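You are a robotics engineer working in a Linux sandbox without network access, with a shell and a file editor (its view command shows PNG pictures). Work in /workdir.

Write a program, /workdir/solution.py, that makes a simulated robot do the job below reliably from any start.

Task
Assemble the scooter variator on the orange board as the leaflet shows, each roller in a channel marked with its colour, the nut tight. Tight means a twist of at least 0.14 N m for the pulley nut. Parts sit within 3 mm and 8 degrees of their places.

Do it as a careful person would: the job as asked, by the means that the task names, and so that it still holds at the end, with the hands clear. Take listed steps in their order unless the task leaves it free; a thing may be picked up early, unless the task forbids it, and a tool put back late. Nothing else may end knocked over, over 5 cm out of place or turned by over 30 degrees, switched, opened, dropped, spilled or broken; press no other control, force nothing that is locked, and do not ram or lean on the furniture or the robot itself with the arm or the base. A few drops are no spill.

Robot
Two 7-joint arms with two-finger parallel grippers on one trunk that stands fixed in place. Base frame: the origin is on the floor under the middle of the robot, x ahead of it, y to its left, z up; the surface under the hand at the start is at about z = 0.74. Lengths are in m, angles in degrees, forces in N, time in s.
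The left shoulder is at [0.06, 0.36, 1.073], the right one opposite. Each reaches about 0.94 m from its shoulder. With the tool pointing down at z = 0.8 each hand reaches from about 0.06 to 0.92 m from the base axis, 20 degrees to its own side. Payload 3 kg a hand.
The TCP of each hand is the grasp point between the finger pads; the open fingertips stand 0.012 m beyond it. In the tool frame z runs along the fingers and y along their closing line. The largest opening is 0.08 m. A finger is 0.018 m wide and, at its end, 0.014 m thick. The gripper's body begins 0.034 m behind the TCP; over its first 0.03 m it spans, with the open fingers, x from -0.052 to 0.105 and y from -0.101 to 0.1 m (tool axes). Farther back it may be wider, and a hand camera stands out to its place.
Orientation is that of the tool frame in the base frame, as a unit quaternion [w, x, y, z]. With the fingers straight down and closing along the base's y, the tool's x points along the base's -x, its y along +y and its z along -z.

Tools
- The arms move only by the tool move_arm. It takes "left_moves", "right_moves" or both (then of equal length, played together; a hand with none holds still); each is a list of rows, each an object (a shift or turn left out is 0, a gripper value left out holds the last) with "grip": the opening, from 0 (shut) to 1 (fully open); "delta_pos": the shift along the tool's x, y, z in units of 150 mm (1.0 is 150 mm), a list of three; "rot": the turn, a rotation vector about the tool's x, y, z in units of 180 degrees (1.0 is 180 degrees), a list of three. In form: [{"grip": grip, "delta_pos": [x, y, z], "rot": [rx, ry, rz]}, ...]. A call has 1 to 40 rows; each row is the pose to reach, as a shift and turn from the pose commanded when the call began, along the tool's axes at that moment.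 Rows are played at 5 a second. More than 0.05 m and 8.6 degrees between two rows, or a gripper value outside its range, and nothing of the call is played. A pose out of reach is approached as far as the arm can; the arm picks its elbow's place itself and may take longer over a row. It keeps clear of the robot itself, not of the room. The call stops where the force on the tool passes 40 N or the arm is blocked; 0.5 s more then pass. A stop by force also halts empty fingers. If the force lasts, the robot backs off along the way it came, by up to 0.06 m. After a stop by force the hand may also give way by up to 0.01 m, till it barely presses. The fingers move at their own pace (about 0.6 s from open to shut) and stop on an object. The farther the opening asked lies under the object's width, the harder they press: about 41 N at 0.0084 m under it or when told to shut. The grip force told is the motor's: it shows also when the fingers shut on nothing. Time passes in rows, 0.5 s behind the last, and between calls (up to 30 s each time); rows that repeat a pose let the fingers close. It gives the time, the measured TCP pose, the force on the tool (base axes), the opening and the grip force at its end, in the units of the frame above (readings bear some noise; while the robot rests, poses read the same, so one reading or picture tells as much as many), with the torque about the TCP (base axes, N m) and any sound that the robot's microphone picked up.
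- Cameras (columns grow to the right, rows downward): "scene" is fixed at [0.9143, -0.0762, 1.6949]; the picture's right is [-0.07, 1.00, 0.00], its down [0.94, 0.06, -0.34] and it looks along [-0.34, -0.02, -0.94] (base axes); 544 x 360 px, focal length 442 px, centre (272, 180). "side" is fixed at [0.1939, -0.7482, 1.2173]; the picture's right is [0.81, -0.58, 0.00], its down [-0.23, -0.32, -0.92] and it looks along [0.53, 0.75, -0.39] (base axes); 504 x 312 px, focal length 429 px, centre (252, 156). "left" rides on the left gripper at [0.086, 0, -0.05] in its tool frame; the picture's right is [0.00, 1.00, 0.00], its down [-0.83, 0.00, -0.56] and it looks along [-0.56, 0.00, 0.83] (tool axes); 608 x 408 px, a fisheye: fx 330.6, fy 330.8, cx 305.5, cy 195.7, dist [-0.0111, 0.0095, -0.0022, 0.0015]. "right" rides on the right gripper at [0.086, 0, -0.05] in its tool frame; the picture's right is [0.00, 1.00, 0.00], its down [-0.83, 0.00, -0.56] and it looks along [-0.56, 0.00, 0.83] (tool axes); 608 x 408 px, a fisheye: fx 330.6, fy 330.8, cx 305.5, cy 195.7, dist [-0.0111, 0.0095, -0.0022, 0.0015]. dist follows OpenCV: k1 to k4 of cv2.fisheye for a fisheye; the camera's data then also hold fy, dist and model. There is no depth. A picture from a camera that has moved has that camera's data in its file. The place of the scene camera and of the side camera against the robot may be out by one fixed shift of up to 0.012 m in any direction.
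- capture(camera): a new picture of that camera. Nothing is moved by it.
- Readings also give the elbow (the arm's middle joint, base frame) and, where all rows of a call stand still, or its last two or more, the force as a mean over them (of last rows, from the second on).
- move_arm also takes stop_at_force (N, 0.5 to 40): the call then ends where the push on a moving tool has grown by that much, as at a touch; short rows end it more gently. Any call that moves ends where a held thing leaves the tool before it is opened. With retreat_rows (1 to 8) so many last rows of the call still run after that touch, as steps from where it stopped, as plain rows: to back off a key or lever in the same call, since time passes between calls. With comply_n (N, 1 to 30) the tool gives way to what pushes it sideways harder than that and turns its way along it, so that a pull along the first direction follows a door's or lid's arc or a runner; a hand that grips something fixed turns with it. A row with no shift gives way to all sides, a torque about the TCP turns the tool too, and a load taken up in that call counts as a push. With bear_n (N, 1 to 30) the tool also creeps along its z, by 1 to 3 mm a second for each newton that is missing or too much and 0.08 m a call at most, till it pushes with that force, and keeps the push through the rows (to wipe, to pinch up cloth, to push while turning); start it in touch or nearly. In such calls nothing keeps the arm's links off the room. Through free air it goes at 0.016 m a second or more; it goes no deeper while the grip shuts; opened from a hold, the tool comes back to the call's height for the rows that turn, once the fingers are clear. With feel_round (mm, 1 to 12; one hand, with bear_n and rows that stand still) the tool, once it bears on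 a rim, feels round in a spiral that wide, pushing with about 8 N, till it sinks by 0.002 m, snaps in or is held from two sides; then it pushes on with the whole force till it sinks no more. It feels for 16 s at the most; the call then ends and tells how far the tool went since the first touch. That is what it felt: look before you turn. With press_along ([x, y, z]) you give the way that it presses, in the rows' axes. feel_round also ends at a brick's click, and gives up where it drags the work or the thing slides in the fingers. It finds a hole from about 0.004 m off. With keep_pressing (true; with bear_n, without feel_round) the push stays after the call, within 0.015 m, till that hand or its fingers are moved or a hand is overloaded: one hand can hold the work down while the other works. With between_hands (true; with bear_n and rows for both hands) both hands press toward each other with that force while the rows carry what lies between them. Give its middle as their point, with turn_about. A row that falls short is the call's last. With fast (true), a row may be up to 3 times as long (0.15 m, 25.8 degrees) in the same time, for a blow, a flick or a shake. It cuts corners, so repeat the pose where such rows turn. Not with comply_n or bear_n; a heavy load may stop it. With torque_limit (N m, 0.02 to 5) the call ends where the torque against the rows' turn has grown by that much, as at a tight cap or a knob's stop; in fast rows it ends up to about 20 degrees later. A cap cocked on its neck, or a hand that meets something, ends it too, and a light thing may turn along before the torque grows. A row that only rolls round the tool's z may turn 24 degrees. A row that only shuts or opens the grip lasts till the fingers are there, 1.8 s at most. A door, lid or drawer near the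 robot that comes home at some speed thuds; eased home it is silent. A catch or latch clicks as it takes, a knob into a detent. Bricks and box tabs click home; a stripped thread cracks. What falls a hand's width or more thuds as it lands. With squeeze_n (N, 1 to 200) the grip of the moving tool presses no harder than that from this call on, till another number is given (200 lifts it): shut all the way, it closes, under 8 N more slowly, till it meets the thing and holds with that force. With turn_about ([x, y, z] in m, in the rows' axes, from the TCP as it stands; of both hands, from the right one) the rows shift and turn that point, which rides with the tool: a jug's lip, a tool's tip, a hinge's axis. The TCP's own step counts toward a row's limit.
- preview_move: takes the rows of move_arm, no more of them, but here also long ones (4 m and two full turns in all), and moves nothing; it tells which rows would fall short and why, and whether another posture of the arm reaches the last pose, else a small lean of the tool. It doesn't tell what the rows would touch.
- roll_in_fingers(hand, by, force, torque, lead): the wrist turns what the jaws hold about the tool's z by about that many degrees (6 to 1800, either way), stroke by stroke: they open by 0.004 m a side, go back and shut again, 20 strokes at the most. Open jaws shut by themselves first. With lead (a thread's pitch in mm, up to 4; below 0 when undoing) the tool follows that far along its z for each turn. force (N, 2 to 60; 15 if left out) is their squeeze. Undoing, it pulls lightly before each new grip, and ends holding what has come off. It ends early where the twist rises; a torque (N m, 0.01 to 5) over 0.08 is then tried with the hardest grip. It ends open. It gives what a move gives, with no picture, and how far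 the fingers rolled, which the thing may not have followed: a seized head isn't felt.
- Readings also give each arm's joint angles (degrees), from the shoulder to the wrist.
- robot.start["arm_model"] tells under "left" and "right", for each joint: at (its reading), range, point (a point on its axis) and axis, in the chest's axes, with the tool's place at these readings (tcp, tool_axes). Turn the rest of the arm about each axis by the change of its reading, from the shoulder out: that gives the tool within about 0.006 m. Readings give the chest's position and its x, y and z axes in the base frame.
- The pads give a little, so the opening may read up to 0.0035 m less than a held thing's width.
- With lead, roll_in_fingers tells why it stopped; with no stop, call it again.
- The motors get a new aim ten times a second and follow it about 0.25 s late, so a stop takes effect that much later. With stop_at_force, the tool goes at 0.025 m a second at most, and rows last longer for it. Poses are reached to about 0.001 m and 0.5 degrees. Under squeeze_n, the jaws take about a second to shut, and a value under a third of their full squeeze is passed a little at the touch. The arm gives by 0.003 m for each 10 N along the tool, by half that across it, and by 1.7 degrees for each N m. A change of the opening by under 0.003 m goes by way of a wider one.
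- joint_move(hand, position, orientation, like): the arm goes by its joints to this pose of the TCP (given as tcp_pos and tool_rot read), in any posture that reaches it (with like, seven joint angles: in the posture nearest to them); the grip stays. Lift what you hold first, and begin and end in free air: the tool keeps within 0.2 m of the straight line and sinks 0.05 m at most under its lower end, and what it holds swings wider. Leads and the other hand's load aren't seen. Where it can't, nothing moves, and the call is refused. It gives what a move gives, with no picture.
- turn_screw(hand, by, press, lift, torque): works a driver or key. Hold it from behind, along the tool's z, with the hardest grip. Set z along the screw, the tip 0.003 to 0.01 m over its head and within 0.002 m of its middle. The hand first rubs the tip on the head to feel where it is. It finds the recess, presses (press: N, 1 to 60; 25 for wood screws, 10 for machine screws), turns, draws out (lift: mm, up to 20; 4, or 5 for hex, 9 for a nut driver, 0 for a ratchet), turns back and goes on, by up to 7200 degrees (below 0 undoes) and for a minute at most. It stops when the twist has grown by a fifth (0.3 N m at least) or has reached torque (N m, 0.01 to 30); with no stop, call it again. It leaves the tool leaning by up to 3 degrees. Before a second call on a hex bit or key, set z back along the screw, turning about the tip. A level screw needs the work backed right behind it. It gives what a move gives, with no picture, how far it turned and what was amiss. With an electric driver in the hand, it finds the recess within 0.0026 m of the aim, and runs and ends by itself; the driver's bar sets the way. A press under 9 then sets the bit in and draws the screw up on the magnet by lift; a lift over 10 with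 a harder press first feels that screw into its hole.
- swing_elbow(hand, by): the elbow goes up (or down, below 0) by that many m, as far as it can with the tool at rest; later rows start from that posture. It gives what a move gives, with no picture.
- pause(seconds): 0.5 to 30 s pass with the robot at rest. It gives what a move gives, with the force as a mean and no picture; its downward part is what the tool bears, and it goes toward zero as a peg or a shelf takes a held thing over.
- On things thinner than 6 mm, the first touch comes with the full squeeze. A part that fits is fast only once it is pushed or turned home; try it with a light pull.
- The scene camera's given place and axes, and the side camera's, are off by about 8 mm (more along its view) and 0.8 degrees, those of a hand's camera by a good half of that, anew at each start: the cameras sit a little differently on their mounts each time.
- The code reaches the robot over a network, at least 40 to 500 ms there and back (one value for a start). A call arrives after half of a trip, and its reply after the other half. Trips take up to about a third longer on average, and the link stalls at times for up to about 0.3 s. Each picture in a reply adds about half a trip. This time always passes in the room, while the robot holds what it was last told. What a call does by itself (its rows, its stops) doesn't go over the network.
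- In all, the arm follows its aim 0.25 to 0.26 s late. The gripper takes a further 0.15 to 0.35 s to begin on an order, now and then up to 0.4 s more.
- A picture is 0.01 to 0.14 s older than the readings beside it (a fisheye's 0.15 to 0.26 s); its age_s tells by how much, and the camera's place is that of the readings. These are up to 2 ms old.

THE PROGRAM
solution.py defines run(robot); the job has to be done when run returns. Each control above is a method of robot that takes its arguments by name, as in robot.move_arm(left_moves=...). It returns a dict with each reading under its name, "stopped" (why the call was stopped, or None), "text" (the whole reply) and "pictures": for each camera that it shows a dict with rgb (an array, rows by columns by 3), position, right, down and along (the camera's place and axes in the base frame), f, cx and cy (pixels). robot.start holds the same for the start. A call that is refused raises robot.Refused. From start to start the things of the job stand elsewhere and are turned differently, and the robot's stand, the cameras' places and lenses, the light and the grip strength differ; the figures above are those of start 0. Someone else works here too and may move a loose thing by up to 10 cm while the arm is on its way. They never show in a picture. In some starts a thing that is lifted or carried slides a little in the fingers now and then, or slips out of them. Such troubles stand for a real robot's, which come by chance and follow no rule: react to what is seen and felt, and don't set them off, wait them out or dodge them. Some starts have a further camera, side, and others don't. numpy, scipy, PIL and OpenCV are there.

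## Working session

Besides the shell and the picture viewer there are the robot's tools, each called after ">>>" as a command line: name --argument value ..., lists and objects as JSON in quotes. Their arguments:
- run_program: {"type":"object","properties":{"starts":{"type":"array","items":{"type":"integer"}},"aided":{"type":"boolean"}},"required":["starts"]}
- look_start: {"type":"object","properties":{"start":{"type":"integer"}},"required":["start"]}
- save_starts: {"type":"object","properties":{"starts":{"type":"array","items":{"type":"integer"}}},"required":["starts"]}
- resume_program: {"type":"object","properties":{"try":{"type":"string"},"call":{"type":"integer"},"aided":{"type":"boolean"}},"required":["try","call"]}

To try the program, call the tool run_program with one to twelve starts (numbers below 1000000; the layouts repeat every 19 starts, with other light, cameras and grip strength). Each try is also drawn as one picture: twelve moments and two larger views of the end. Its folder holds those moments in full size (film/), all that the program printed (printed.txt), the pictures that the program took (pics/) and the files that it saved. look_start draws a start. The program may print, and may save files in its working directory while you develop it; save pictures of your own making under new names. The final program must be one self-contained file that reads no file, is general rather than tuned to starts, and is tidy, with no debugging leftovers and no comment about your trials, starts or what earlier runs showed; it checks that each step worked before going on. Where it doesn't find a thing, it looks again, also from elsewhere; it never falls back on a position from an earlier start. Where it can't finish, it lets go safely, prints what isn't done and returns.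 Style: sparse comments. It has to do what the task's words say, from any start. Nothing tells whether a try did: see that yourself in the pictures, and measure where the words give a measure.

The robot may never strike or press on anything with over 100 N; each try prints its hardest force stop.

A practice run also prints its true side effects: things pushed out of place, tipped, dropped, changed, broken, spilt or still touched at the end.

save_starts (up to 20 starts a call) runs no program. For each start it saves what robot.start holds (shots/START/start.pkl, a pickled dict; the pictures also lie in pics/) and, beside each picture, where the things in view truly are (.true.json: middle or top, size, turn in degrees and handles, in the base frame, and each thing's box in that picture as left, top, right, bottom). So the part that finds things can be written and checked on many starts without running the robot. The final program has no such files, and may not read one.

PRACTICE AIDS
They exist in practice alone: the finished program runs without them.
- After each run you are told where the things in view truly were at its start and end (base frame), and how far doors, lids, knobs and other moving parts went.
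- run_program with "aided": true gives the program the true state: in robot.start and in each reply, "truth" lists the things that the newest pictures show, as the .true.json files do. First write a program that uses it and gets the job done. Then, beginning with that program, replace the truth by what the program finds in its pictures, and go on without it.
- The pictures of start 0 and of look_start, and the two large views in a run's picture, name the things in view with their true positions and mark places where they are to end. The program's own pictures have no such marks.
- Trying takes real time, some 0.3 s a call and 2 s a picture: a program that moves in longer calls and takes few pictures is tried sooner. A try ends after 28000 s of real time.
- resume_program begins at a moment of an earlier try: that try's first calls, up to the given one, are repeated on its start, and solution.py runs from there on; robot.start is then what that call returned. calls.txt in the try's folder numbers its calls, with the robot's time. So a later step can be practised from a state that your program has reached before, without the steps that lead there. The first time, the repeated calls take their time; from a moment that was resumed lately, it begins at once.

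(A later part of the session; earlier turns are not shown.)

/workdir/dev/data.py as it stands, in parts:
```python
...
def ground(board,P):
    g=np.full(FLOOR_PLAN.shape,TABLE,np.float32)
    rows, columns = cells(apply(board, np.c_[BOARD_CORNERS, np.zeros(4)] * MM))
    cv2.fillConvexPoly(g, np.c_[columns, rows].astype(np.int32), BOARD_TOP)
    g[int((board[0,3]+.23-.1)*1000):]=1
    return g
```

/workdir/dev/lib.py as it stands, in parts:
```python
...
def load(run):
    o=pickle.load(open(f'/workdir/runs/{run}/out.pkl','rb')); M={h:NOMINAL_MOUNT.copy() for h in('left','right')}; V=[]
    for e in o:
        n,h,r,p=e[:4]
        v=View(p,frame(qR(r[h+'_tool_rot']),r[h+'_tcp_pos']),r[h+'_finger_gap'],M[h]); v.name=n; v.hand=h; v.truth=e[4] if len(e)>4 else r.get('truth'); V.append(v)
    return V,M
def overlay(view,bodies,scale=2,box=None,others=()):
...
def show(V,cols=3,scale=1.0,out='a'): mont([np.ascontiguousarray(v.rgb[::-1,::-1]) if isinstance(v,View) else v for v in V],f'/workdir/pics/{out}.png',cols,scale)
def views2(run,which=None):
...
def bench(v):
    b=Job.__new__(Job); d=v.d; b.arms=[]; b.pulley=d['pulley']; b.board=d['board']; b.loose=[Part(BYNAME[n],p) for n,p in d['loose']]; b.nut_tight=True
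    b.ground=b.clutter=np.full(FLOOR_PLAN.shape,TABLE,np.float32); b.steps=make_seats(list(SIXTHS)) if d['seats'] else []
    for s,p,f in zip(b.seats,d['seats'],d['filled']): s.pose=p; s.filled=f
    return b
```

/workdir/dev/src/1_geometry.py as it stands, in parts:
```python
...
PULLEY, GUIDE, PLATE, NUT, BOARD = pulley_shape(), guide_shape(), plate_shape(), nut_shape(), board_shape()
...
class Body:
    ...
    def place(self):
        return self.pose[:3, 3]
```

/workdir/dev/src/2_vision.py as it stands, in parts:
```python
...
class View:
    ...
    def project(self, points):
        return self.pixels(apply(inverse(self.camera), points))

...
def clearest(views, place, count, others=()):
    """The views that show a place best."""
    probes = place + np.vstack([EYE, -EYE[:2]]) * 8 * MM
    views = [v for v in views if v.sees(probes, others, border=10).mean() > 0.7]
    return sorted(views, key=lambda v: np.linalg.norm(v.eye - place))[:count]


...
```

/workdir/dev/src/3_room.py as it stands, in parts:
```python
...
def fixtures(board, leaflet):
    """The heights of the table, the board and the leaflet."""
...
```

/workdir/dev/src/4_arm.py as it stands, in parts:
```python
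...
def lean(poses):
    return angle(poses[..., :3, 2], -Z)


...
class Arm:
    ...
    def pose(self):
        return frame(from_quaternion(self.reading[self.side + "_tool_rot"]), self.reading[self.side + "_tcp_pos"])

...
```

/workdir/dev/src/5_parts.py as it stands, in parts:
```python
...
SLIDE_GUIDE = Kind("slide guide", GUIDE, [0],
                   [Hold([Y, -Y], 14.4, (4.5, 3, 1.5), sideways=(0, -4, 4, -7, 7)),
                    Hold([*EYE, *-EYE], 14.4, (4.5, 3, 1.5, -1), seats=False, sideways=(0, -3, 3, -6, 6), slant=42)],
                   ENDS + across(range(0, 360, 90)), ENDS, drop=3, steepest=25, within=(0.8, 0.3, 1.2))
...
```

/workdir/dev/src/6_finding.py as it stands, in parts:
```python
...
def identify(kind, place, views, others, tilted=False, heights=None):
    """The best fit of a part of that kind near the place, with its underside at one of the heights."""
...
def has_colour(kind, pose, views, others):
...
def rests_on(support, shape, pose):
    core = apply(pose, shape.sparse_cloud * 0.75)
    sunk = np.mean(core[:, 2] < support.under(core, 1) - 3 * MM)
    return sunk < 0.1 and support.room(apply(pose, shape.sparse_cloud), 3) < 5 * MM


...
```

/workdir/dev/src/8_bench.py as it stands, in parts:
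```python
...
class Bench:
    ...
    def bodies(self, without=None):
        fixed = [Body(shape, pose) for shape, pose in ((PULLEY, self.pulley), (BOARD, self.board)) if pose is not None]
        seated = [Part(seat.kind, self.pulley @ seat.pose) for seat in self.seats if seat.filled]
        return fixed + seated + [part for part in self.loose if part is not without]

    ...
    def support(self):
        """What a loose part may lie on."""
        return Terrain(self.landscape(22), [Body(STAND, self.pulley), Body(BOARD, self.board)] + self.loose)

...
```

```bash
cd /workdir/runs; cut -c1-190 020_start24/log.txt | grep -v "align" | head -120
```

```text
SURVEY #0 t=0 cpu=1
  find_pulley v10,11,12,13 q=0.21 n=1082 [ 997.5 -171.   741.5] r[-4.  -4.1 -2.9]
TROUBLE #44 t=75 cpu=16 the pulley wasn't found None
SURVEY #44 t=75 cpu=16
  find_pulley v24,25,26,27 q=0.53 n=1061 [ 568.5 -102.1  734.7] r[  1.5  -5.4 -30.4]
  find_pulley v28 q=0.72 n=551 [ 561.2 -101.7  738.1] r[  1.1  -5.2 -30.4]
  find_pulley v29 q=0.25 n=543 [ 568.4 -100.7  747.5] r[ -0.7  -0.8 -47.6]
  find_pulley v30 q=0.70 n=520 [ 568.9 -105.4  737.8] r[  1.6  -5.6 -30.4]
  find_pulley v31 q=0.72 n=563 [ 573.  -100.6  740. ] r[  1.6  -5.  -30.2]
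  find_pulley v32 q=0.71 n=520 [ 571.2 -100.9  738. ] r[  1.7  -5.4 -30.3]
  calibrate err=0.36 doubt=1.13 mount [ 0.5 -1.1 -9.7] r[ 0.1 -0.1 -0.5] pulley [ 566.1 -101.9  746.6] r[  1.3  -5.3 -29.9]
  find_pulley v33 q=0.69 n=565 [ 569.4 -109.5  740.8] r[  1.7  -5.9 -30.2]
  calibrate err=0.37 doubt=0.78 mount [-0.1 -1.2 -9.9] r[-0.   0.1 -0.8] pulley [ 566.3 -101.9  746.7] r[  1.4  -5.4 -29.5]
  find_pulley v34 q=0.72 n=507 [ 565.  -101.5  739.1] r[  0.8  -4.6 -30.3]
  find_pulley v35 q=0.69 n=558 [ 567.7 -100.7  739.8] r[  0.7  -5.2 -30.5]
  find_pulley v36 q=0.72 n=547 [ 566.6 -103.6  739.7] r[  1.4  -6.2 -30.2]
  find_pulley v37 q=0.44 n=227 [453.6  39.6 756.8] r[ 25.2 -23.3 -91.8]
  find_pulley v38 q=0.69 n=548 [ 567.3 -102.2  739.4] r[  2.3  -5.6 -30.6]
  calibrate err=0.38 doubt=0.91 mount [-4.2  1.9 -6.8] r[-0.5  0.9 -0.2] pulley [ 566.1 -102.   747. ] r[  1.4  -5.3 -29.8]
  find_pulley v39 q=0.66 n=533 [565.9 -99.8 739.7] r[  1.1  -5.9 -30.7]
  calibrate err=0.37 doubt=0.75 mount [-4.2  2.  -6.9] r[-0.4  0.9 -0.1] pulley [ 566.1 -102.   747. ] r[  1.4  -5.3 -29.9]
  survey v24,25,26,27 q=0.57 n=3815 d=[ 0.2 -0.2  0.1] r[-0.1 -0.1  0. ]
  channels [330  90 210 150  30 270]
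  board q=0.62 [ 730.4 -104.2  751.5] r[-0.   0.   0.3]
  recognise [ 780. -282.] v24,23  -> ramp plate q=0.84 <ramp plate [ 1.9 -0.2  4.5] tilt 0>
  recognise [648. 122.] v20,30  -> None q=0.00 <yellow roller [12. 18.  4.] tilt 90>
  recognise [ 644. -332.] v35,38  -> None q=0.00 <thick washer [ 1. 37.  3.] tilt 0>
  recognise [646.   0.] v33,28  -> None q=0.00 <yellow roller [15. 24.  4.] tilt 90>
  recognise [ 648. -254.] v38,28  -> None q=0.00 <thick washer [ -3. -41.   3.] tilt 0>
  recognise [646.  64.] v28,38  -> None q=0.00 <yellow roller [15. 18.  4.] tilt 90>
  recognise [648. 138.] v20,18  -> None q=0.00 <yellow roller [12.  2. 20.] tilt 90>
  recognise [ 646. -344.] v35,38  -> None q=0.00 <thick washer [-1. 49. 19.] tilt 0>
  recognise [790. 336.] v17,16  -> None q=0.00 <slide guide [ -39. -159.   16.] tilt 0>
  recognise [534.  46.] v34,31  -> None q=0.00 <yellow roller [127. -22.  20.] tilt 90>
  recognise [ 536. -232.] v35,31  -> None q=0.00 <thick washer [109. -63.  19.] tilt 0>
  recognise [ 820. -104.] v36,39  -> drive sleeve q=0.70 <drive sleeve [ 0.6 -1.2 -0.3] tilt 0>
  recognise [ 910. -208.] v24,27  -> None q=0.00 <drive sleeve [-91. 102. -10.] tilt 0>
  recognise [720.  74.] v20,30  -> None q=0.00 <blue roller [ 11.   8. -21.] tilt 90>
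  recognise [659.7  24.5] v33,28  -> yellow roller q=0.74 <yellow roller [ 1.4 -1.  -0.3] tilt 90>
  recognise [659.4  82.5] v28,20  -> yellow roller q=0.63 <yellow roller [ 2.3 -1.1  0. ] tilt 90>
  recognise [659.1 140.5] v20,28  -> yellow roller q=0.77 <yellow roller [ 2.  -1.3  0.2] tilt 90>
  recognise [729.7  24.8] v33,30  -> blue roller q=0.80 <blue roller [-0.7 -2.2  1.2] tilt 90>
  recognise [729.4  82.8] v20,30  -> blue roller q=0.59 <blue roller [ 1.  -1.8 -0.1] tilt 90>
  recognise [729.1 140.8] v20,38  -> blue roller q=0.79 <blue roller [ 0.3 -1.5  1.1] tilt 90>
  recognise [ 646.5 -294.6] v  -> None q=0.00 <thick washer [-1.5 -0.4  7.5] tilt 0>
  recognise [ 638. -290.] v38,28  -> None q=0.00 <thick washer [ 7. -5.  7.] tilt 0>
  recognise [ 626. -140.] v39,28  -> None q=0.00 <variator pulley [-65.  38.  44.] tilt 5>
  recognise [588. -16.] v33,28  -> drive sleeve q=0.46 <yellow roller [89.3 17.9 15.9] tilt 90>
  recognise [812. -64.] v36,33  -> slide guide q=0.67 <slide guide [-2.1 -1.8  2. ] tilt 0>
  recognise [ 786. -374.] v23,24  -> nut q=0.70 <pulley nut [ 1.4 -1.  -3.4] tilt 0>
  recognise [754. 178.] v20,18  -> None q=0.00 <slide guide [-3. -1.  4.] tilt 0>
  recognise [ 590. -208.] v35,36  -> None q=0.00 <thick washer [ 55. -87.   7.] tilt 0>
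  recognise [588.  78.] v30,20  -> drive sleeve q=0.44 <yellow roller [93.1 -8.  10.5] tilt 90>
  recognise [ 590. -266.] v35,38  -> slide guide q=0.36 <thick washer [ 55.9 -16.4  16.9] tilt 0>
  recognise [ 590. -246.] v35,38  -> slide guide q=0.38 <thick washer [ 55.9 -41.8  17.1] tilt 0>
  recognise [ 590. -310.] v35,38  -> slide guide q=0.40 <thick washer [53.9 32.9  4.1] tilt 0>
  recognise [882. 168.] v17,18  -> slide guide q=0.57 <slide guide [-1.7 -1.6  1.9] tilt 0>
  recognise [ 590. -328.] v35,38  -> slide guide q=0.39 <thick washer [55.6 46.1 17. ] tilt 0>
  recognise [ 590. -344.] v35,38  -> slide guide q=0.39 <thick washer [53.9 38.   4. ] tilt 0>
  recognise [598. 174.] v20,28  -> nut q=0.45 <yellow roller [ 71.9 -14.3  10.2] tilt 90>
  recognise [ 644. -228.] v24  -> None q=0.00 <thick washer [  1. -67.   7.] tilt 0>
  recognise [804. 192.] v20,18  -> slide guide q=0.35 <slide guide [-38.8 -15.8   5.7] tilt 0>
  recognise [874. -14.] v20,30  -> None q=0.00 <slide guide [-70. -52.   4.] tilt 0>
  recognise [900. -20.] v39,20  -> None q=0.00 <slide guide [-96. -46.   4.] tilt 0>
  recognise [ 856. -102.] v36,39  -> slide guide q=0.43 <drive sleeve [-37.7 -15.8  13.3] tilt 0>
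  recognise [ 896. -184.] v24,30  -> None q=0.00 <drive sleeve [-77.  78.  19.] tilt 0>
  recognise [ 892. -210.] v27,24  -> None q=0.00 <drive sleeve [-73. 104.  19.] tilt 0>
  recognise [ 870. -136.] v36,33  -> washer q=0.39 <drive sleeve [-61.9  27.4  12.1] tilt 0>
  recognise [860. 190.] v17,18  -> slide guide q=0.48 <slide guide [ 36.8 -27.   -6.6] tilt 0>
  recognise [ 614. -582.] v23,24  -> None q=0.00 <pulley nut [174. 202.   2.] tilt 0>
  recognise [884.  88.] v27,19  -> slide guide q=0.40 <slide guide [ -5.2  70.8 -15.2] tilt 0>
  recognise [904. 216.] v17,18  -> None q=0.00 <slide guide [-19. -50.  -8.] tilt 0>
  recognise [ 874. -168.] v24,30  -> None q=0.00 <drive sleeve [-55.  62.  19.] tilt 0>
  recognise [ 688. -586.] v23,24  -> nut q=0.37 <pulley nut [ 85.6 217.2   8.5] tilt 0>
  recognise [682. 180.] v20,18  -> nut q=0.48 <yellow roller [-10.8 -49.8   7.1] tilt 90>
  recognise [926. 222.] v17,18  -> None q=0.00 <slide guide [-41. -56.  -8.] tilt 0>
  recognise [802. 214.] v20,17  -> None q=0.00 <slide guide [-51. -37.   4.] tilt 0>
  recognise [ 786.6 -379. ] v40,41  -> nut q=0.77 <pulley nut [-0.3 -0.6 -0.2] tilt 0>
  ADD nut [ 788.3 -379.4  757.2] r[-150.9  -95.2   -0.2] 
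  recognise [ 774.1 -279.8] v42,43  -> ramp plate q=0.77 <ramp plate [ 0.6 -0.1  5.8] tilt 0>
  ADD ramp plate [ 775.4 -279.9  761.2] r[ 0.4 -0.2 60.2] 
  recognise [ 818.4 -104.8] v44,45  -> drive sleeve q=0.64 <drive sleeve [-0.2 -0.3 -0.4] tilt 0>
  ADD drive sleeve [ 819.2 -105.7  774.4] r[-179.3   -0.    -0.5] 
  recognise [806.1 -64.2] v45,44  -> slide guide q=0.81 <slide guide [-0.1 -0.2 -0.4] tilt 0>
  ADD slide guide [804.1 -65.8 759.4] r[-94.8 150.9   0.9] 
  recognise [659.6  25. ] v46,47  -> yellow roller q=0.65 <yellow roller [ 0.4 -1.   0.6] tilt 90>
  ADD yellow roller [660.6  25.  762.4] r[   3.4 -118.4 -132.3] 
  recognise [731.7  26.2] v47,48  -> blue roller q=0.63 <blue roller [ 0.4 -0.8 -0.4] tilt 90>
  ADD blue roller [730.6  24.8 763.4] r[   0.5 -123.6 -130.4] 
  recognise [658.7  83.1] v46,49  -> yellow roller q=0.61 <yellow roller [ 0.4 -0.3 -0. ] tilt 90>
  ADD yellow roller [660.6  82.3 763. ] r[   1.  -124.1 -129.5] 
  recognise [730.   83.8] v49,47  -> blue roller q=0.63 <blue roller [ 0.3 -1.2  0.4] tilt 90>
  ADD blue roller [730.7  83.2 762.6] r[  0.6 125.4 128.6] 
  recognise [658.  141.3] v49,46  -> yellow roller q=0.70 <yellow roller [-0.5 -0.6 -0.2] tilt 90>
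  ADD yellow roller [660.5 140.6 763.2] r[  1.2 123.8 129.6] 
  recognise [730.7 141.5] v49,50  -> blue roller q=0.59 <blue roller [ 1.  -0.3 -1. ] tilt 90>
  ADD blue roller [730.  140.3 764. ] r[   0.3 -124.1 -130.2] 
  recognise [886.7 167.6] v51,52  -> slide guide q=0.74 <slide guide [-1.7 -0.6  0.8] tilt 0>
  ADD slide guide [886.7 166.6 746.2] r[-68.  162.1  -0.6] 
  recognise [848.2 193. ] v52,53  -> slide guide q=0.30 <slide guide [ 50.9 -30.1 -11.7] tilt 0>
  recognise [670.8 189.8] v50,54  -> drive sleeve q=0.32 <yellow roller [ -0.3 -29.8   0.3] tilt 90>
  recognise [571.7   6.1] v47,55  -> None q=0.00 <yellow roller [89.3 17.9 15.9] tilt 90>
  recognise [598. 174.] v54,56  -> None q=0.00 <yellow roller [ 62. -34.   8.] tilt 90>
  recognise [588.  78.] v55,46  -> None q=0.00 <yellow roller [73.  4.  8.] tilt 90>
  recognise [ 856. -102.] v44,57  -> None q=0.00 <drive sleeve [-37.  -4.  19.] tilt 0>
  recognise [884.  88.] v52,48  -> nut q=0.46 <slide guide [ -4.4  68.9 -14. ] tilt 0>
  recognise [884.  88.] v58,59  -> None q=0.00 <slide guide [ 1. 78. -8.] tilt 0>
  recognise [884.  88.] v58,59 True -> None q=0.00 <slide guide [ 1. 78. -8.] tilt 0>
  recognise [ 590. -310.] v60,61  -> slide guide q=0.35 <thick washer [55.8  2.4 17.7] tilt 0>
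  recognise [ 870. -136.] v44,45  -> None q=0.00 <drive sleeve [-51.  30.  19.] tilt 0>
  recognise [ 590. -344.] v61,60  -> slide guide q=0.36 <thick washer [55.7 35.4 17.6] tilt 0>
  recognise [ 590. -328.] v61,60  -> slide guide q=0.34 <thick washer [55.6 23.1 17.6] tilt 0>
  recognise [670.8 189.8] v62,63  -> None q=0.00 <yellow roller [-10.8 -49.8   7.1] tilt 90>
  recognise [670.8 189.8] v62,63 True -> washer q=0.44 <yellow roller [ -8.1 -49.9  -1.6] tilt 90>
  #205 joint_move stopped=None F=[0.5, -0.1, -0.9] gap=0.0 at [0.4403, 0.4801, 1.0698]
  recognise [ 590. -246.] v60,64  -> None q=0.00 <thick washer [ 55. -49.   7.] tilt 0>
  recognise [848.2 193. ] v65,66  -> None q=0.00 <slide guide [ 36.8 -27.   -6.6] tilt 0>
  recognise [848.2 193. ] v65,66 True -> washer q=0.35 <slide guide [ 24.7 -11.9 -11.3] tilt 0>
  recognise [ 688. -586.] v67,68  -> slide guide q=0.44 <brake pad carton [  4.2 -29.7   3.5] tilt 0>
  recognise [ 688. -586.] v69,70  -> drive sleeve q=0.32 <brake pad carton [  2.2 -31.8  -0.6] tilt 0>
```

```bash
cd /workdir/runs; for s in 19 26 27 29 31 33 36 37; do echo == $s; grep -E "SEARCHED|TROUBLE|CORNER|END|SURVEY" 020_start$s/log.txt | cut -c1-200; done
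```

```text
== 19
SURVEY #0 t=0 cpu=1
SEARCHED #211 t=464 cpu=162 missing {}
CORNER #211 t=464 cpu=174 ('slide guide right at [ 856.8 -161.4  759.8] cost -7.3 width 14.4 open 26.0 lean 15 twist 75', np.float64(0.006206415090995576))
END #237 t=522 cpu=179
== 26
SURVEY #0 t=0 cpu=1
SEARCHED #228 t=610 cpu=178 missing {}
CORNER #228 t=610 cpu=192 ('slide guide right at [833.4 -56.2 746.5] cost -13.6 width 14.4 open 23.2 lean 15 twist -66', np.float64(0.01047352096463771))
CORNER #256 t=674 cpu=203 ('slide guide left at [792.   67.6 759.3] cost -1.2 width 14.4 open 28.6 lean 17 twist 118', np.float64(0.003200844656206356))
END #286 t=753 cpu=208
== 27
SURVEY #0 t=0 cpu=1
SEARCHED #167 t=367 cpu=118 missing {}
CORNER #167 t=367 cpu=159 ('slide guide left at [829.6 390.8 747.8] cost -8.4 width 14.4 open 21.6 lean 3 twist 25', np.float64(0.004289337275332698))
TROUBLE #175 t=419 cpu=163 the slide guide isn't where it was [829.6 390.8 747.8]
END #178 t=434 cpu=167
== 29
SURVEY #0 t=0 cpu=1
SEARCHED #211 t=513 cpu=162 missing {}
CORNER #211 t=513 cpu=179 ('drive sleeve left at [787.  163.4 756.8] cost -15.0 width 24.0 open 33.4 lean 7 twist 56', np.float64(0.00900061138563188))
END #236 t=592 cpu=192
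== 31
SURVEY #0 t=0 cpu=1
SEARCHED #226 t=480 cpu=156 missing {'blue roller': 1}
CORNER #226 t=480 cpu=168 ('slide guide left at [656.4 296.8 747.8] cost -13.0 width 14.4 open 24.6 lean 9 twist -54', np.float64(0.009767179665853404))
END #254 t=545 cpu=173
== 33
SURVEY #0 t=0 cpu=1
SEARCHED #207 t=530 cpu=145 missing {}
CORNER #207 t=530 cpu=158 ('slide guide left at [654.  350.6 747. ] cost -12.9 width 14.4 open 23.1 lean 1 twist -68', np.float64(0.014512005075088059))
END #232 t=604 cpu=161
== 36
SURVEY #0 t=0 cpu=1
SEARCHED #192 t=442 cpu=170 missing {'drive sleeve': 1}
CORNER #192 t=442 cpu=189 ('slide guide left at [803.2 152.  747.3] cost -7.7 width 14.4 open 27.0 lean 8 twist 147', np.float64(0.007594113652140067))
CORNER #217 t=516 cpu=208 ('nut right at [ 663.8 -404.8  749.9] cost -12.4 width 19.0 open 27.7 lean 12 twist -125', np.float64(0.017289267752434015))
CORNER #242 t=577 cpu=237 ('washer left at [732.7 188.5 759.4] cost -8.5 width 28.8 open 35.9 lean 33 twist -25', np.float64(0.004401725527112893))
TROUBLE #249 t=626 cpu=238 the washer isn't where it was [732.7 188.5 759.4]
END #252 t=636 cpu=240
== 37
SURVEY #0 t=0 cpu=1
SEARCHED #164 t=406 cpu=122 missing {}
CORNER #164 t=406 cpu=139 ('slide guide left at [786.  254.3 747.4] cost -2.8 width 14.4 open 25.9 lean 16 twist 130', np.float64(0.002684395131297075))
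END #190 t=488 cpu=144
```

```bash
cd /workdir/runs; grep -E "ADD|SEARCHED|TROUBLE|CORNER|END|SURVEY" 020_start24/log.txt | cut -c1-200 | tail -n +14; echo; tail -25 020_start24/log.txt | cut -c1-190; echo == 27; grep -E "ADD" 020_start27/log.txt | cut -c1-120; tail -12 020_start27/log.txt | cut -c1-190
```

```text
  ADD slide guide [886.7 166.6 746.2] r[-68.  162.1  -0.6] 
  ADD washer [ 645.4 -294.7  762.5] r[179.5   0.   -0.5] 
SEARCHED #261 t=654 cpu=196 missing {'slide guide': 1}
CORNER #261 t=654 cpu=236 ('slide guide left at [886.7 166.6 746.2] cost -8.0 width 14.4 open 23.7 lean 22 twist 20', np.float64(0.006004311212249274))
TROUBLE #278 t=792 cpu=323 the slide guide isn't where it was [885.4 166.5 746.9]
END #281 t=808 cpu=325

  recognise [ 644. -332.] v61,43  -> None q=0.00 <thick washer [ 1. 37.  3.] tilt 0>
  recognise [ 646.5 -294.6] v73,74  -> washer q=0.81 <thick washer [-0.4 -0.3 -0.5] tilt 0>
  ADD washer [ 645.4 -294.7  762.5] r[179.5   0.   -0.5] 
  recognise [ 648. -254.] v73,74  -> None q=0.00 <thick washer [ -3. -41.   3.] tilt 0>
  recognise [ 536. -232.] v64,73  -> None q=0.00 <thick washer [109. -63.  19.] tilt 0>
  recognise [ 644. -228.] v75,76  -> None q=0.00 <thick washer [  1. -67.   7.] tilt 0>
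  recognise [ 892. -210.] v44,42  -> nut q=0.34 <drive sleeve [-67.8 102.1  13.2] tilt 0>
  recognise [ 910. -208.] v44,77  -> None q=0.00 <drive sleeve [-91. 102. -10.] tilt 0>
  recognise [ 590. -208.] v76,64  -> None q=0.00 <thick washer [ 55. -87.   7.] tilt 0>
  recognise [ 896. -184.] v44,42  -> None q=0.00 <drive sleeve [-77.  78.  19.] tilt 0>
  #252 joint_move stopped=None F=[0.2, 0.1, -0.1] gap=0.0 at [0.4398, -0.4801, 1.0701]
  recognise [ 874. -168.] v44,78  -> slide guide q=0.34 <drive sleeve [-61.5  51.7  25.6] tilt 0>
  recognise [ 626. -140.] v76,79  -> None q=0.00 <variator pulley [-65.  38.  44.] tilt 5>
  recognise [900. -20.] v59,80  -> None q=0.00 <slide guide [-96. -46.   4.] tilt 0>
  recognise [874. -14.] v80,59  -> slide guide q=0.34 <slide guide [-81.9 -40.5  -1.3] tilt 0>
SEARCHED #261 t=654 cpu=196 missing {'slide guide': 1}
CORNER #261 t=654 cpu=236 ('slide guide left at [886.7 166.6 746.2] cost -8.0 width 14.4 open 23.7 lean 22 twist 20', np.float64(0.006004311212249274))
  refit v81,82 q=0.42 n=145 d=[-0.8  0.1  0.4] r[-0.9  1.6 -0. ]
  refit v82 q=0.52 n=57 d=[-0. -0.  0.] r[-0. -0.  0.]
  refit v81,82,83 q=0.37 n=153 d=[ 0. -0.  0.] r[-0.   0.1  0.1]
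  refit v83 q=0.87 n=42 d=[ 0. -0. -0.] r[ 0.  0. -0.]
  refit v81,82,83,84 q=0.37 n=257 d=[-0. -0. -0.] r[ 0.1 -0.  -0. ]
  refit v84 q=0.02 n=69 d=[ 0. -0. -0.] r[-0.  0. -0.]
TROUBLE #278 t=792 cpu=323 the slide guide isn't where it was [885.4 166.5 746.9]
END #281 t=808 cpu=325
== 27
  ADD drive sleeve [ 517.3 -128.7  761.1] r[-179.7    0.     1.3] 
  ADD ramp plate [725.  -80.1 760.4] r[ 0.4 -0.1 59.9] 
  ADD slide guide [548.   32.3 758.7] r[  71.1 -165.3   -1.9] 
  ADD nut [573.   77.3 756.4] r[-172.7  -45.6    0.6] 
  ADD blue roller [680.3 224.3 764. ] r[   0.7 -125.6 -128.4] 
  ADD yellow roller [610.2 282.3 764. ] r[   1.6 -125.7 -127.3] 
  ADD blue roller [680.4 282.9 763.8] r[   0.3 -125.6 -128.7] 
  ADD slide guide [783.6 290.9 759.8] r[ 122.5 -131.8    1.1] 
  ADD yellow roller [610.8 340.8 762.8] r[   1.5 -125.1 -128.1] 
  ADD blue roller [680.  339.8 763.6] r[  0.2 125.5 128.9] 
  ADD slide guide [829.6 390.8 747.8] r[-177.2   27.8    2.2] 
  ADD yellow roller [610.4 224.  763.9] r[   0.9 -124.9 -128.7] 
  ADD washer [595.2 -94.9 761.9] r[-179.8   -0.     0.1] 
  recognise [772.2 407.8] v46,47 True -> washer q=0.35 <slide guide [ 71.3 -16.9  -0.5] tilt 0>
  recognise [540. 140.] v30,29  -> None q=0.00 <pulley nut [ 33. -63.   2.] tilt 0>
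  recognise [ 806. -184.] v27,48  -> None q=0.00 <ramp plate [-81. 104.  12.] tilt 0>
  recognise [ 598. -156.] v44,45  -> None q=0.00 <thick washer [-3. 61.  7.] tilt 0>
  recognise [595.7 -95.1] v49,50  -> washer q=0.75 <thick washer [-0.2 -0.1  0.1] tilt 0>
  ADD washer [595.2 -94.9 761.9] r[-179.8   -0.     0.1] 
SEARCHED #167 t=367 cpu=118 missing {}
CORNER #167 t=367 cpu=159 ('slide guide left at [829.6 390.8 747.8] cost -8.4 width 14.4 open 21.6 lean 3 twist 25', np.float64(0.004289337275332698))
  refit v51,52 q=0.56 n=121 d=[ 0.7  1.5 -2.7] r[1.8 3.3 2.1]
  refit v52 q=0.20 n=57 d=[-0.  0.  0.] r[-0. -0.  0.]
TROUBLE #175 t=419 cpu=163 the slide guide isn't where it was [829.6 390.8 747.8]
END #178 t=434 cpu=167
```

```bash
cd /workdir/runs; for s in 31 36; do echo == $s; grep -B1 -E "ADD" 020_start$s/log.txt | grep recog | cut -c1-150; done; cd /workdir; python3 - <<'E'
import json,glob
for st in range(19):
    T={}
    for f in glob.glob(f'shots/{st}/pics/*.true.json'):
        d=json.load(open(f))
        d=d if isinstance(d,list) else d.get('things',d)
        for t in d:
            if 'centre' in t: T[(t['name'],tuple(round(x*1000) for x in t['centre']))]=t.get('tilt')
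    print(st,' '.join(f"{n.split()[-1][:3] if 'roller' not in n else n[0].upper()}({c[0]},{c[1]},{c[2]-740}){'' if not t or ('roller' in n and t==90) else 't%d'%t}" for (n,c),t in sorted(T.items()) if 'roller' not in n or t!=90))
E
```

```text
== 31
  recognise [ 523.1 -308.7] v25,26  -> drive sleeve q=0.60 <drive sleeve [-0.3 -0.4 -0.7] tilt 0>
  recognise [ 740.5 -275.1] v27,28  -> ramp plate q=0.78 <ramp plate [-0.2  0.1  5.5] tilt 0>
  recognise [609.7 183.8] v30,31  -> yellow roller q=0.68 <yellow roller [-0.5 -0.5 -1.8] tilt 90>
  recognise [680.3 184.2] v29,30  -> blue roller q=0.74 <blue roller [-0.9 -0.7 -0.9] tilt 90>
  recognise [560.2 239.6] v31,32  -> slide guide q=0.72 <slide guide [-0.1 -0.1 -1.1] tilt 0>
  recognise [609.6 240.6] v33,34 True -> yellow roller q=0.57 <yellow roller [-0.3  0.5 -0.7] tilt 90>
  recognise [656.8 298.3] v34,33  -> slide guide q=0.94 <slide guide [-0.4  0.2 -0.8] tilt 90>
  recognise [ 643.8 -201.1] v28,35  -> slide guide q=0.72 <slide guide [ 0.6  1.1 -1.6] tilt 0>
  recognise [610.1 125.6] v36,37 True -> yellow roller q=0.45 <yellow roller [-3.4 -0.2  2.5] tilt 90>
  recognise [680.1 240.5] v42,43  -> blue roller q=0.62 <blue roller [-0.6  0.  -1. ] tilt 90>
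  recognise [ 595.1 -195.3] v56,57  -> washer q=0.83 <thick washer [-0.4 -0.1 -0.4] tilt 0>
  recognise [ 595.1 -195.3] v58,59  -> washer q=0.83 <thick washer [-0.1 -0.2 -0.8] tilt 0>
  recognise [576.  -6.] v47,50  -> nut q=0.70 <pulley nut [-0.4 -0.5 -3.1] tilt 0>
== 36
  recognise [ 658.2 -163.7] v27,28  -> ramp plate q=0.74 <ramp plate [-0.3  0.3  6. ] tilt 0>
  recognise [560.2  24.8] v29,30  -> yellow roller q=0.68 <yellow roller [ 0.3  0.  -0.8] tilt 90>
  recognise [631.1  24.8] v29,30  -> blue roller q=0.62 <blue roller [ 0.4  0.1 -1. ] tilt 90>
  recognise [560.1  81.1] v31,32  -> yellow roller q=0.59 <yellow roller [ 0.3 -0.2 -0.8] tilt 90>
  recognise [630.7  82.5] v32,31  -> blue roller q=0.59 <blue roller [ 0.5  0.2 -0.5] tilt 90>
  recognise [560.9 140.6] v32,31  -> yellow roller q=0.65 <yellow roller [ 0.4  0.1 -1.4] tilt 90>
  recognise [630.2 141.1] v32,31  -> blue roller q=0.62 <blue roller [ 0.7 -0.3 -1.2] tilt 90>
  recognise [802.3 151.6] v33,34  -> slide guide q=0.82 <slide guide [-0.2 -0.  -0.3] tilt 0>
  recognise [558.  175.8] v32,35  -> slide guide q=0.85 <slide guide [ 0.   0.1 -0.6] tilt 0>
  recognise [600.2 202.4] v32,35  -> slide guide q=0.85 <slide guide [ 0.2 -0.2  0.1] tilt 90>
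  recognise [ 663.5 -400.5] v38,39 True -> nut q=0.63 <pulley nut [-0.8 -0.2  1.1] tilt 47>
  recognise [743.4 191.1] v44,45 True -> washer q=0.56 <slide guide [ 70.3 -36.5 -12.4] tilt 0>
  recognise [ 546.4 -295.2] v49,50  -> washer q=0.82 <thick washer [-0.3 -0.  -0.4] tilt 0>
0 sle(672,-388,34) t-s(858,297,44) nut(783,-367,17) pla(472,-131,6) gui(602,34,19) gui(613,-44,19) gui(857,-161,19) was(645,-295,22) pul(751,-102,64)
1 sle(588,-69,34) boa(690,-53,13) t-s(808,348,44) nut(543,-386,5) pla(741,-227,27) gui(510,160,7) gui(649,69,19) gui(660,283,7) was(612,-246,22) pul(731,-62,64)
2 sle(453,178,22) boa(630,45,13) t-s(758,448,44) nut(592,-127,17) pla(675,-130,27) gui(532,134,19) gui(538,353,7) gui(673,174,19) was(545,-145,22) pul(648,56,64)
3 sle(675,-355,34) boa(630,-105,13) t-s(758,297,44) nut(541,-455,5) pla(709,-85,18) gui(472,54,7) gui(486,138,7) gui(753,-189,19) was(545,-295,22) pul(534,-104,64)
4 sle(505,-180,22) boa(680,45,13) nut(487,-90,5) pla(732,-232,18) gui(525,87,7) gui(536,317,7) gui(624,104,19) was(595,-145,22) pul(743,1,64)
5 sle(819,-106,34) boa(730,-105,13) t-s(858,297,44) nut(788,-380,17) pla(775,-280,27) gui(751,177,19) gui(804,-66,19) gui(885,166,7) was(645,-295,22) pul(561,-102,59)t5
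6 sle(614,-381,22) boa(684,-47,13) nut(467,-265,5) pla(736,-310,18) gui(559,34,19) gui(590,-7,19) gui(805,232,19) was(597,-236,22) pul(741,-86,64)
7 sle(763,171,34) boa(680,45,13) nut(681,-237,17) pla(424,-230,6) gui(625,139,19) gui(792,67,19) gui(833,-56,7)t90 was(595,-145,22) pul(702,34,64)
8 sle(517,-129,22) boa(680,95,13) t-s(808,498,44) nut(573,77,17) pla(725,-80,27) gui(548,32,19) gui(784,291,19) gui(831,391,7) was(595,-95,22) pul(738,84,64)
9 sle(513,-280,12)t90 boa(680,-5,13) t-s(808,397,44) nut(665,-351,5) pla(739,-87,18) gui(555,269,19) gui(729,191,19) gui(789,238,19) was(595,-195,22) pul(553,27,62)t2
10 sle(787,163,16)t77 boa(630,95,13) t-s(758,497,44) nut(442,126,5) pla(675,-80,27) gui(606,438,7) gui(753,102,19) gui(760,258,19) was(545,-95,22) pul(630,95,64)
11 car(685,-430,11) sle(595,244,34) nut(618,127,17) pla(684,-206,17)t10 gui(676,184,19) gui(787,-83,19) gui(814,198,19) car(615,-430,11) was(648,-96,22) pul(731,95,64)
12 sle(523,-310,22) boa(680,-5,13) nut(578,-7,17) pla(738,-276,18) gui(560,239,19) gui(644,-201,19) gui(656,297,7)t90 car(565,-530,11) was(595,-195,22) pul(689,-90,64)
13 sle(591,-354,22) boa(680,-5,13) nut(574,-284,17) pla(478,1,6) gui(621,-116,19) gui(646,269,19) gui(726,169,19) car(565,-530,11) was(595,-195,22) pul(757,22,64)
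14 sle(857,102,34) boa(730,45,13) nut(494,-22,5) pla(775,-130,27) gui(560,191,7) gui(654,350,7) gui(815,110,19) car(615,-480,11) was(645,-145,22) pul(652,49,64)
15 sle(552,-305,22) nut(717,-184,17) pla(770,-353,17)t10 gui(769,83,19) gui(842,122,19) gui(882,-59,7) car(615,-580,11) was(645,-245,22) pul(592,-81,62)t7
16 sle(895,110,12)t90 boa(730,45,13) nut(600,-45,17) pla(749,-26,18) gui(641,344,7) gui(680,75,19) gui(722,99,19) car(615,-480,11) was(645,-145,22) pul(546,108,59)t7
17 sle(609,-23,34) boa(630,-105,13) t-s(758,298,44) nut(663,-405,11)t47 pla(658,-164,18) gui(558,176,19) gui(601,203,7)t90 gui(803,152,7) was(545,-295,22) pul(452,-103,59)t5
18 sle(478,-99,22) t-s(758,398,44) nut(360,-310,5) pla(675,-180,27) gui(584,-174,19) gui(601,315,7) gui(786,254,7) car(515,-530,11) was(545,-195,22) pul(704,11,64)
```

```bash
cd /workdir/dev; cat mont.py; cat > w1.py <<'E'
from lib import *
V=views2('020_start24',which=[51,52,81,82,83,84])
ims=[]
for i in [51,52,81,82,83,84]:
    v=V[i]; b=bench(V[81]); p=[p for p in b.loose if p.kind is SLIDE_GUIDE and p.place[0]>.87][0]
    ims.append(overlay(v,[p],scale=1))
    print(i,v.tool[:3,3],lean(v.tool))
show(ims,3,1.0)
E
python3 w1.py
```

```text
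import sys,glob
from PIL import Image, ImageDraw
def mont(fs,out,cols=3,scale=1.0,crop=None,rot=0):
    ims=[Image.open(f).convert('RGB') if isinstance(f,str) else Image.fromarray(f) for f in fs]
    if crop: ims=[i.crop(crop) for i in ims]
    if rot: ims=[i.rotate(rot) for i in ims]
    ims=[i.resize((int(i.width*scale),int(i.height*scale)),Image.BICUBIC) for i in ims]
    w=max(i.width for i in ims);h=max(i.height for i in ims)
    W=Image.new('RGB',(w*cols,h*((len(ims)+cols-1)//cols)))
    for k,i in enumerate(ims):
        ImageDraw.Draw(i).text((3,3),fs[k].split('/')[-1] if isinstance(fs[k],str) else str(k),fill=(0,255,0))
        W.paste(i,(w*(k%cols),h*(k//cols)))
    W.save(out)
if __name__=='__main__':
    mont(sys.argv[4:],sys.argv[1],int(sys.argv[2]),float(sys.argv[3]))
51 [0.79 0.22 0.91] 11.943857546064677
52 [0.81 0.14 0.84] 25.135830445463515
81 [0.81 0.14 0.85] 24.8256749271995
82 [0.89 0.16 0.81] 21.85069439562283
83 [0.87 0.16 0.81] 47.23504734821249
84 [0.89 0.16 0.81] 21.757357822152585
```

View /workdir/pics/a.png

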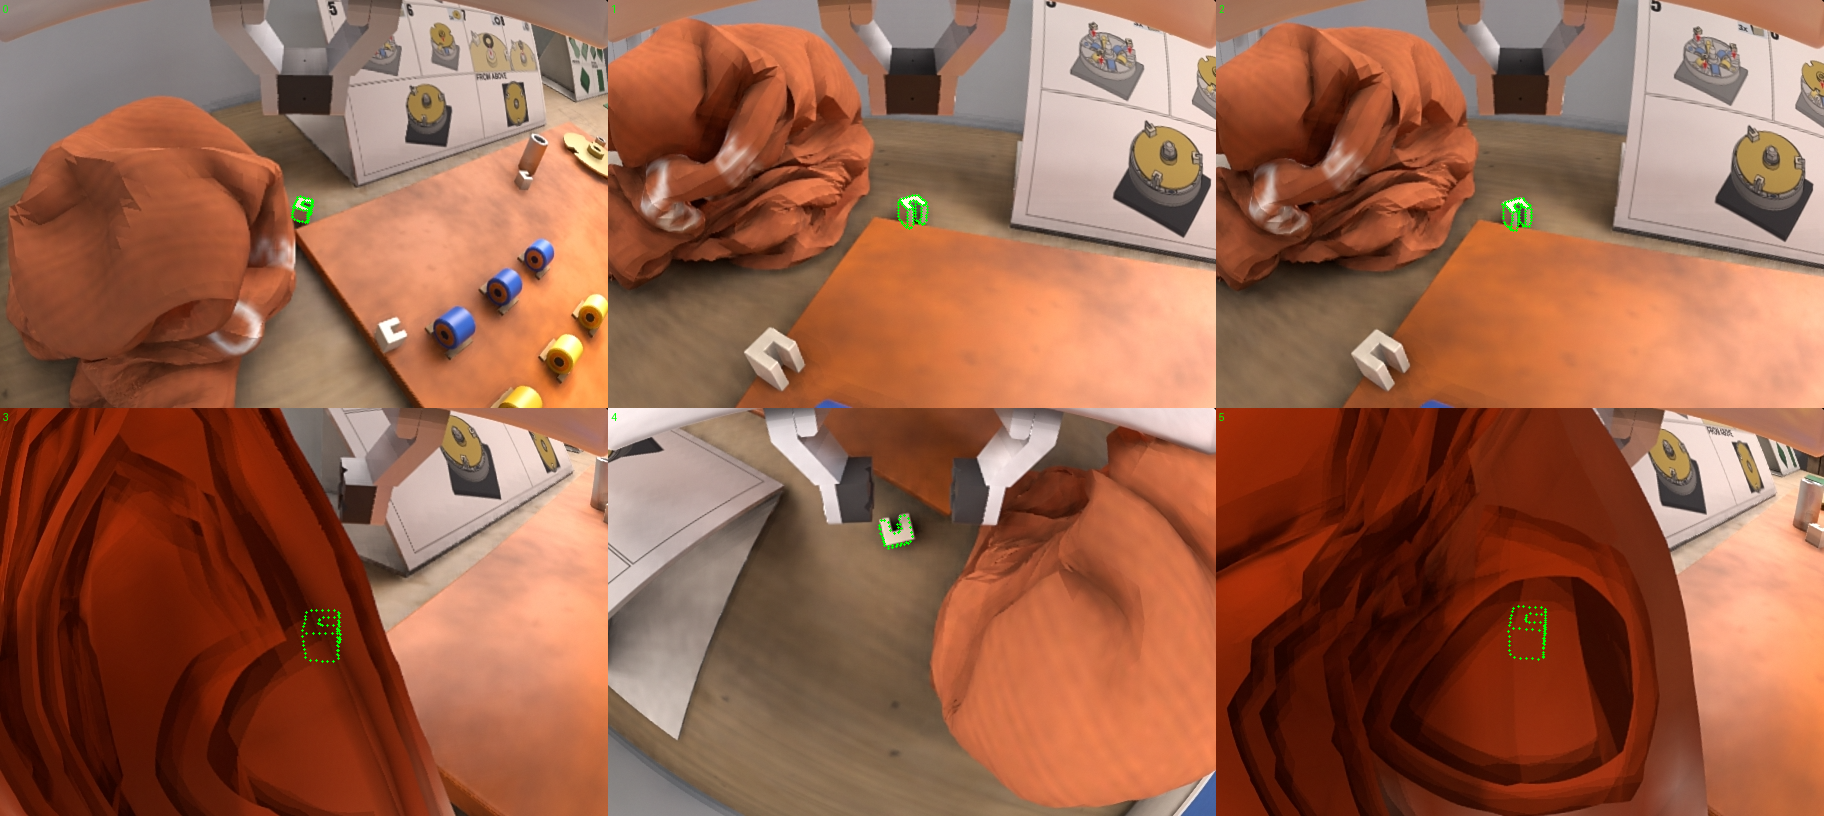

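```bash
cd /workdir/runs; grep -E "recognise \[6[678].{1,3} 1[12]" 020_start31/log.txt | cut -c1-160; echo; grep -E "recognise \[ ?6[01].{1,3} +-[123]" 020_start36/log.txt | cut -c1-160;  grep -E "recognise.*<drive sleeve" 020_start36/log.txt | cut -c1-160; cd ../dev; cat v9.py | head -40; cat > w2.py <<'E'
from lib import *
ims=[]
V=views2('020_start31',which=range(25,60))
for v in clearest([v for v in V if v],np.array([.68,.125,.763]),3): ims.append(v); print(v.n)
V=views2('020_start36',which=range(14,50))
for v in clearest([v for v in V if v],np.array([.609,-.023,.774]),2): ims.append(v); print(v.n)
V=views2('020_start27',which=[52]); v=V[52]; b=bench(v); p=[p for p in b.loose if p.kind is SLIDE_GUIDE and p.place[0]>.82][0]
ims.append(overlay(v,[p],scale=1))
show(ims,3,1.0)
E
python3 w2.py
```

```text
  recognise [679.4 123.9] v6,16  -> blue roller q=0.71 <blue roller [ 0.  -0.2 -1.7] tilt 90>
  recognise [680.  124.2] v29,30  -> blue roller q=0.52 <blue roller [-0.  -0.7 -0.4] tilt 90>
  recognise [680.  124.2] v38,39  -> blue roller q=0.49 <blue roller [ 0.2 -0.3 -0.9] tilt 90>
  recognise [680.  124.2] v38,39 True -> blue roller q=0.39 <blue roller [2.1 0.1 0.1] tilt 90>

  recognise [610. -22.] v19,13  -> drive sleeve q=0.76 <drive sleeve [-0.5 -0.5  0.3] tilt 0>
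  recognise [609.5 -22.5] v29,30  -> None q=0.00 <drive sleeve [-0.5 -0.5  0.3] tilt 0>
  recognise [609.5 -22.5] v42,43  -> None q=0.00 <drive sleeve [-0.5 -0.5  0.3] tilt 0>
  recognise [609.5 -22.5] v42,43 True -> None q=0.00 <drive sleeve [-0.5 -0.5  0.3] tilt 0>
  recognise [610. -22.] v19,13  -> drive sleeve q=0.76 <drive sleeve [-0.5 -0.5  0.3] tilt 0>
  recognise [609.5 -22.5] v29,30  -> None q=0.00 <drive sleeve [-0.5 -0.5  0.3] tilt 0>
  recognise [609.5 -22.5] v42,43  -> None q=0.00 <drive sleeve [-0.5 -0.5  0.3] tilt 0>
  recognise [609.5 -22.5] v42,43 True -> None q=0.00 <drive sleeve [-0.5 -0.5  0.3] tilt 0>
from v8 import *
def survey_views(st,run='019'):
    D=pickle.load(open(f'/workdir/runs/{run}_start{st}/views.pkl','rb')); n=next(i for i,d in enumerate(D) if d['board'] is not None)
    return views2(f'{run}_start{st}',range(n))[:n]
if __name__=='__main__':
  for st in (0,5,7,10,12,13,14,17,18):
    b=real(st); V=survey_views(st); pl=[q for q in b.loose if q.kind is RAMP_PLATE][0]; sl=[q for q in b.loose if q.kind is DRIVE_SLEEVE][0]
    def rank(C,p): 
        d=[np.linalg.norm((c-p)[:2]) for c in C]; k=int(np.argmin(d)); return f'{k}:{d[k]*1000:.0f}'
    t=time.time()
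    print(st,'plate z',round(pl.place[2]*1000),[rank(find_discs(V,.0585,z,12),pl.place) for z in (TABLE+.003,BOARD_TOP+.003,BOARD_TOP+.012)],
       'boss',[rank(find_discs(V,.0147,z+.01,30),pl.place) for z in (TABLE+.003,BOARD_TOP+.003,BOARD_TOP+.012)],
       'sleeve z',round(sl.place[2]*1000),[rank(find_discs(V,.010,z,30),sl.place) for z in (TABLE+.044,BOARD_TOP+.044)],round(time.time()-t),flush=True)
37
38
29
30
29
```

View /workdir/pics/a.png

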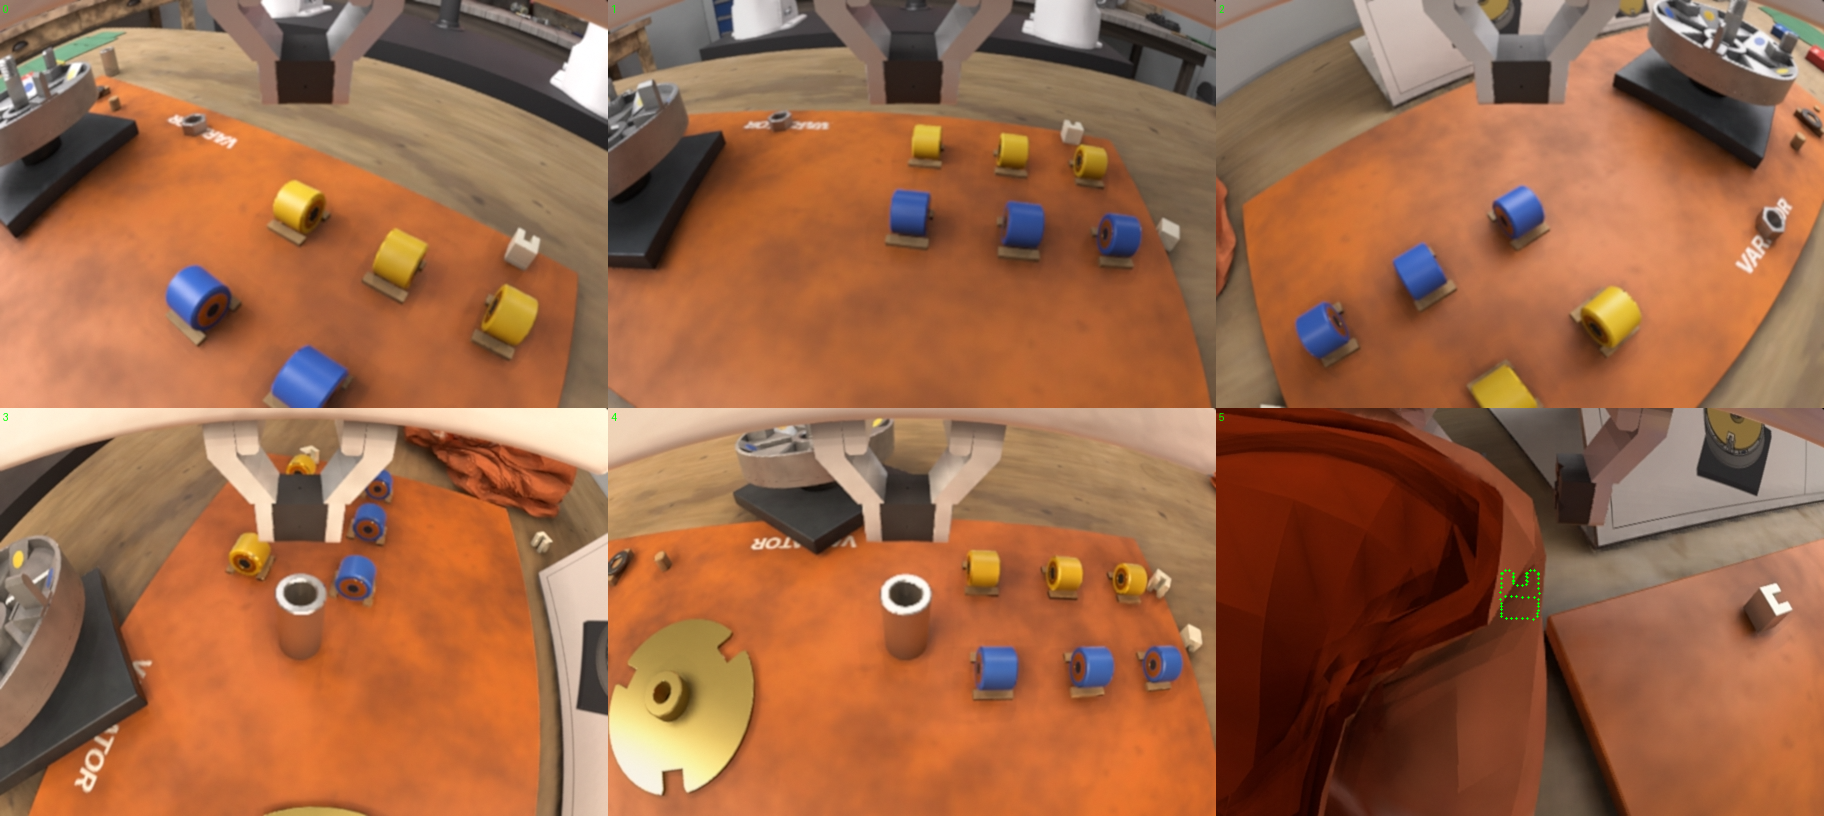

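```bash
cd /workdir/dev; cat > w3.py <<'E'
from lib import *
V=views2('020_start31',which=[29,37,38]); 
ims=[]
for v in (V[37],V[38],V[29]):
    for pl in ([.6794,.1239,.7625],[.6094,.1245,.7625]):
        c=v.project(np.array(pl)).astype(int); ims.append(cv2.resize(v.rgb[c[1]-40:c[1]+40,c[0]-40:c[0]+40][::-1,::-1],None,fx=5,fy=5,interpolation=cv2.INTER_CUBIC))
V=views2('019_start13')
n=[v.n for v in V if v.d['load'] and 'roller' in v.d['load'][0]]
for i in (n[0]-1,n[0],n[4]-1):
    v=V[i]; c=v.project(v.tool[:3,3]+v.tool[:3,2]*(0.015 if v.d['load'] else .06)).astype(int); ims.append(cv2.resize(v.rgb[max(c[1]-66,0):c[1]+66,c[0]-66:c[0]+66][::-1,::-1],None,fx=3,fy=3,interpolation=cv2.INTER_CUBIC))
show(ims,3,1.0)
V=views2('020_start24',which=[18,20,40,29]); b=bench(V[40]); b.clutter=np.load('/workdir/runs/020_start24/ground.npz')['g']; b.ground=fixtures(b.board,None)
f=identify(SLIDE_GUIDE,np.array([.754,.178,.755]),[V[20],V[18]],b.bodies()); print(f.quality,f.count,f.pose[:3,3],has_colour(SLIDE_GUIDE,f.pose,[V[20],V[18]],b.bodies()),rests_on(b.support(),GUIDE,f.pose))
E
python3 w3.py
```

```text
0.8000076102678784 139 [0.75 0.18 0.77] True False
```

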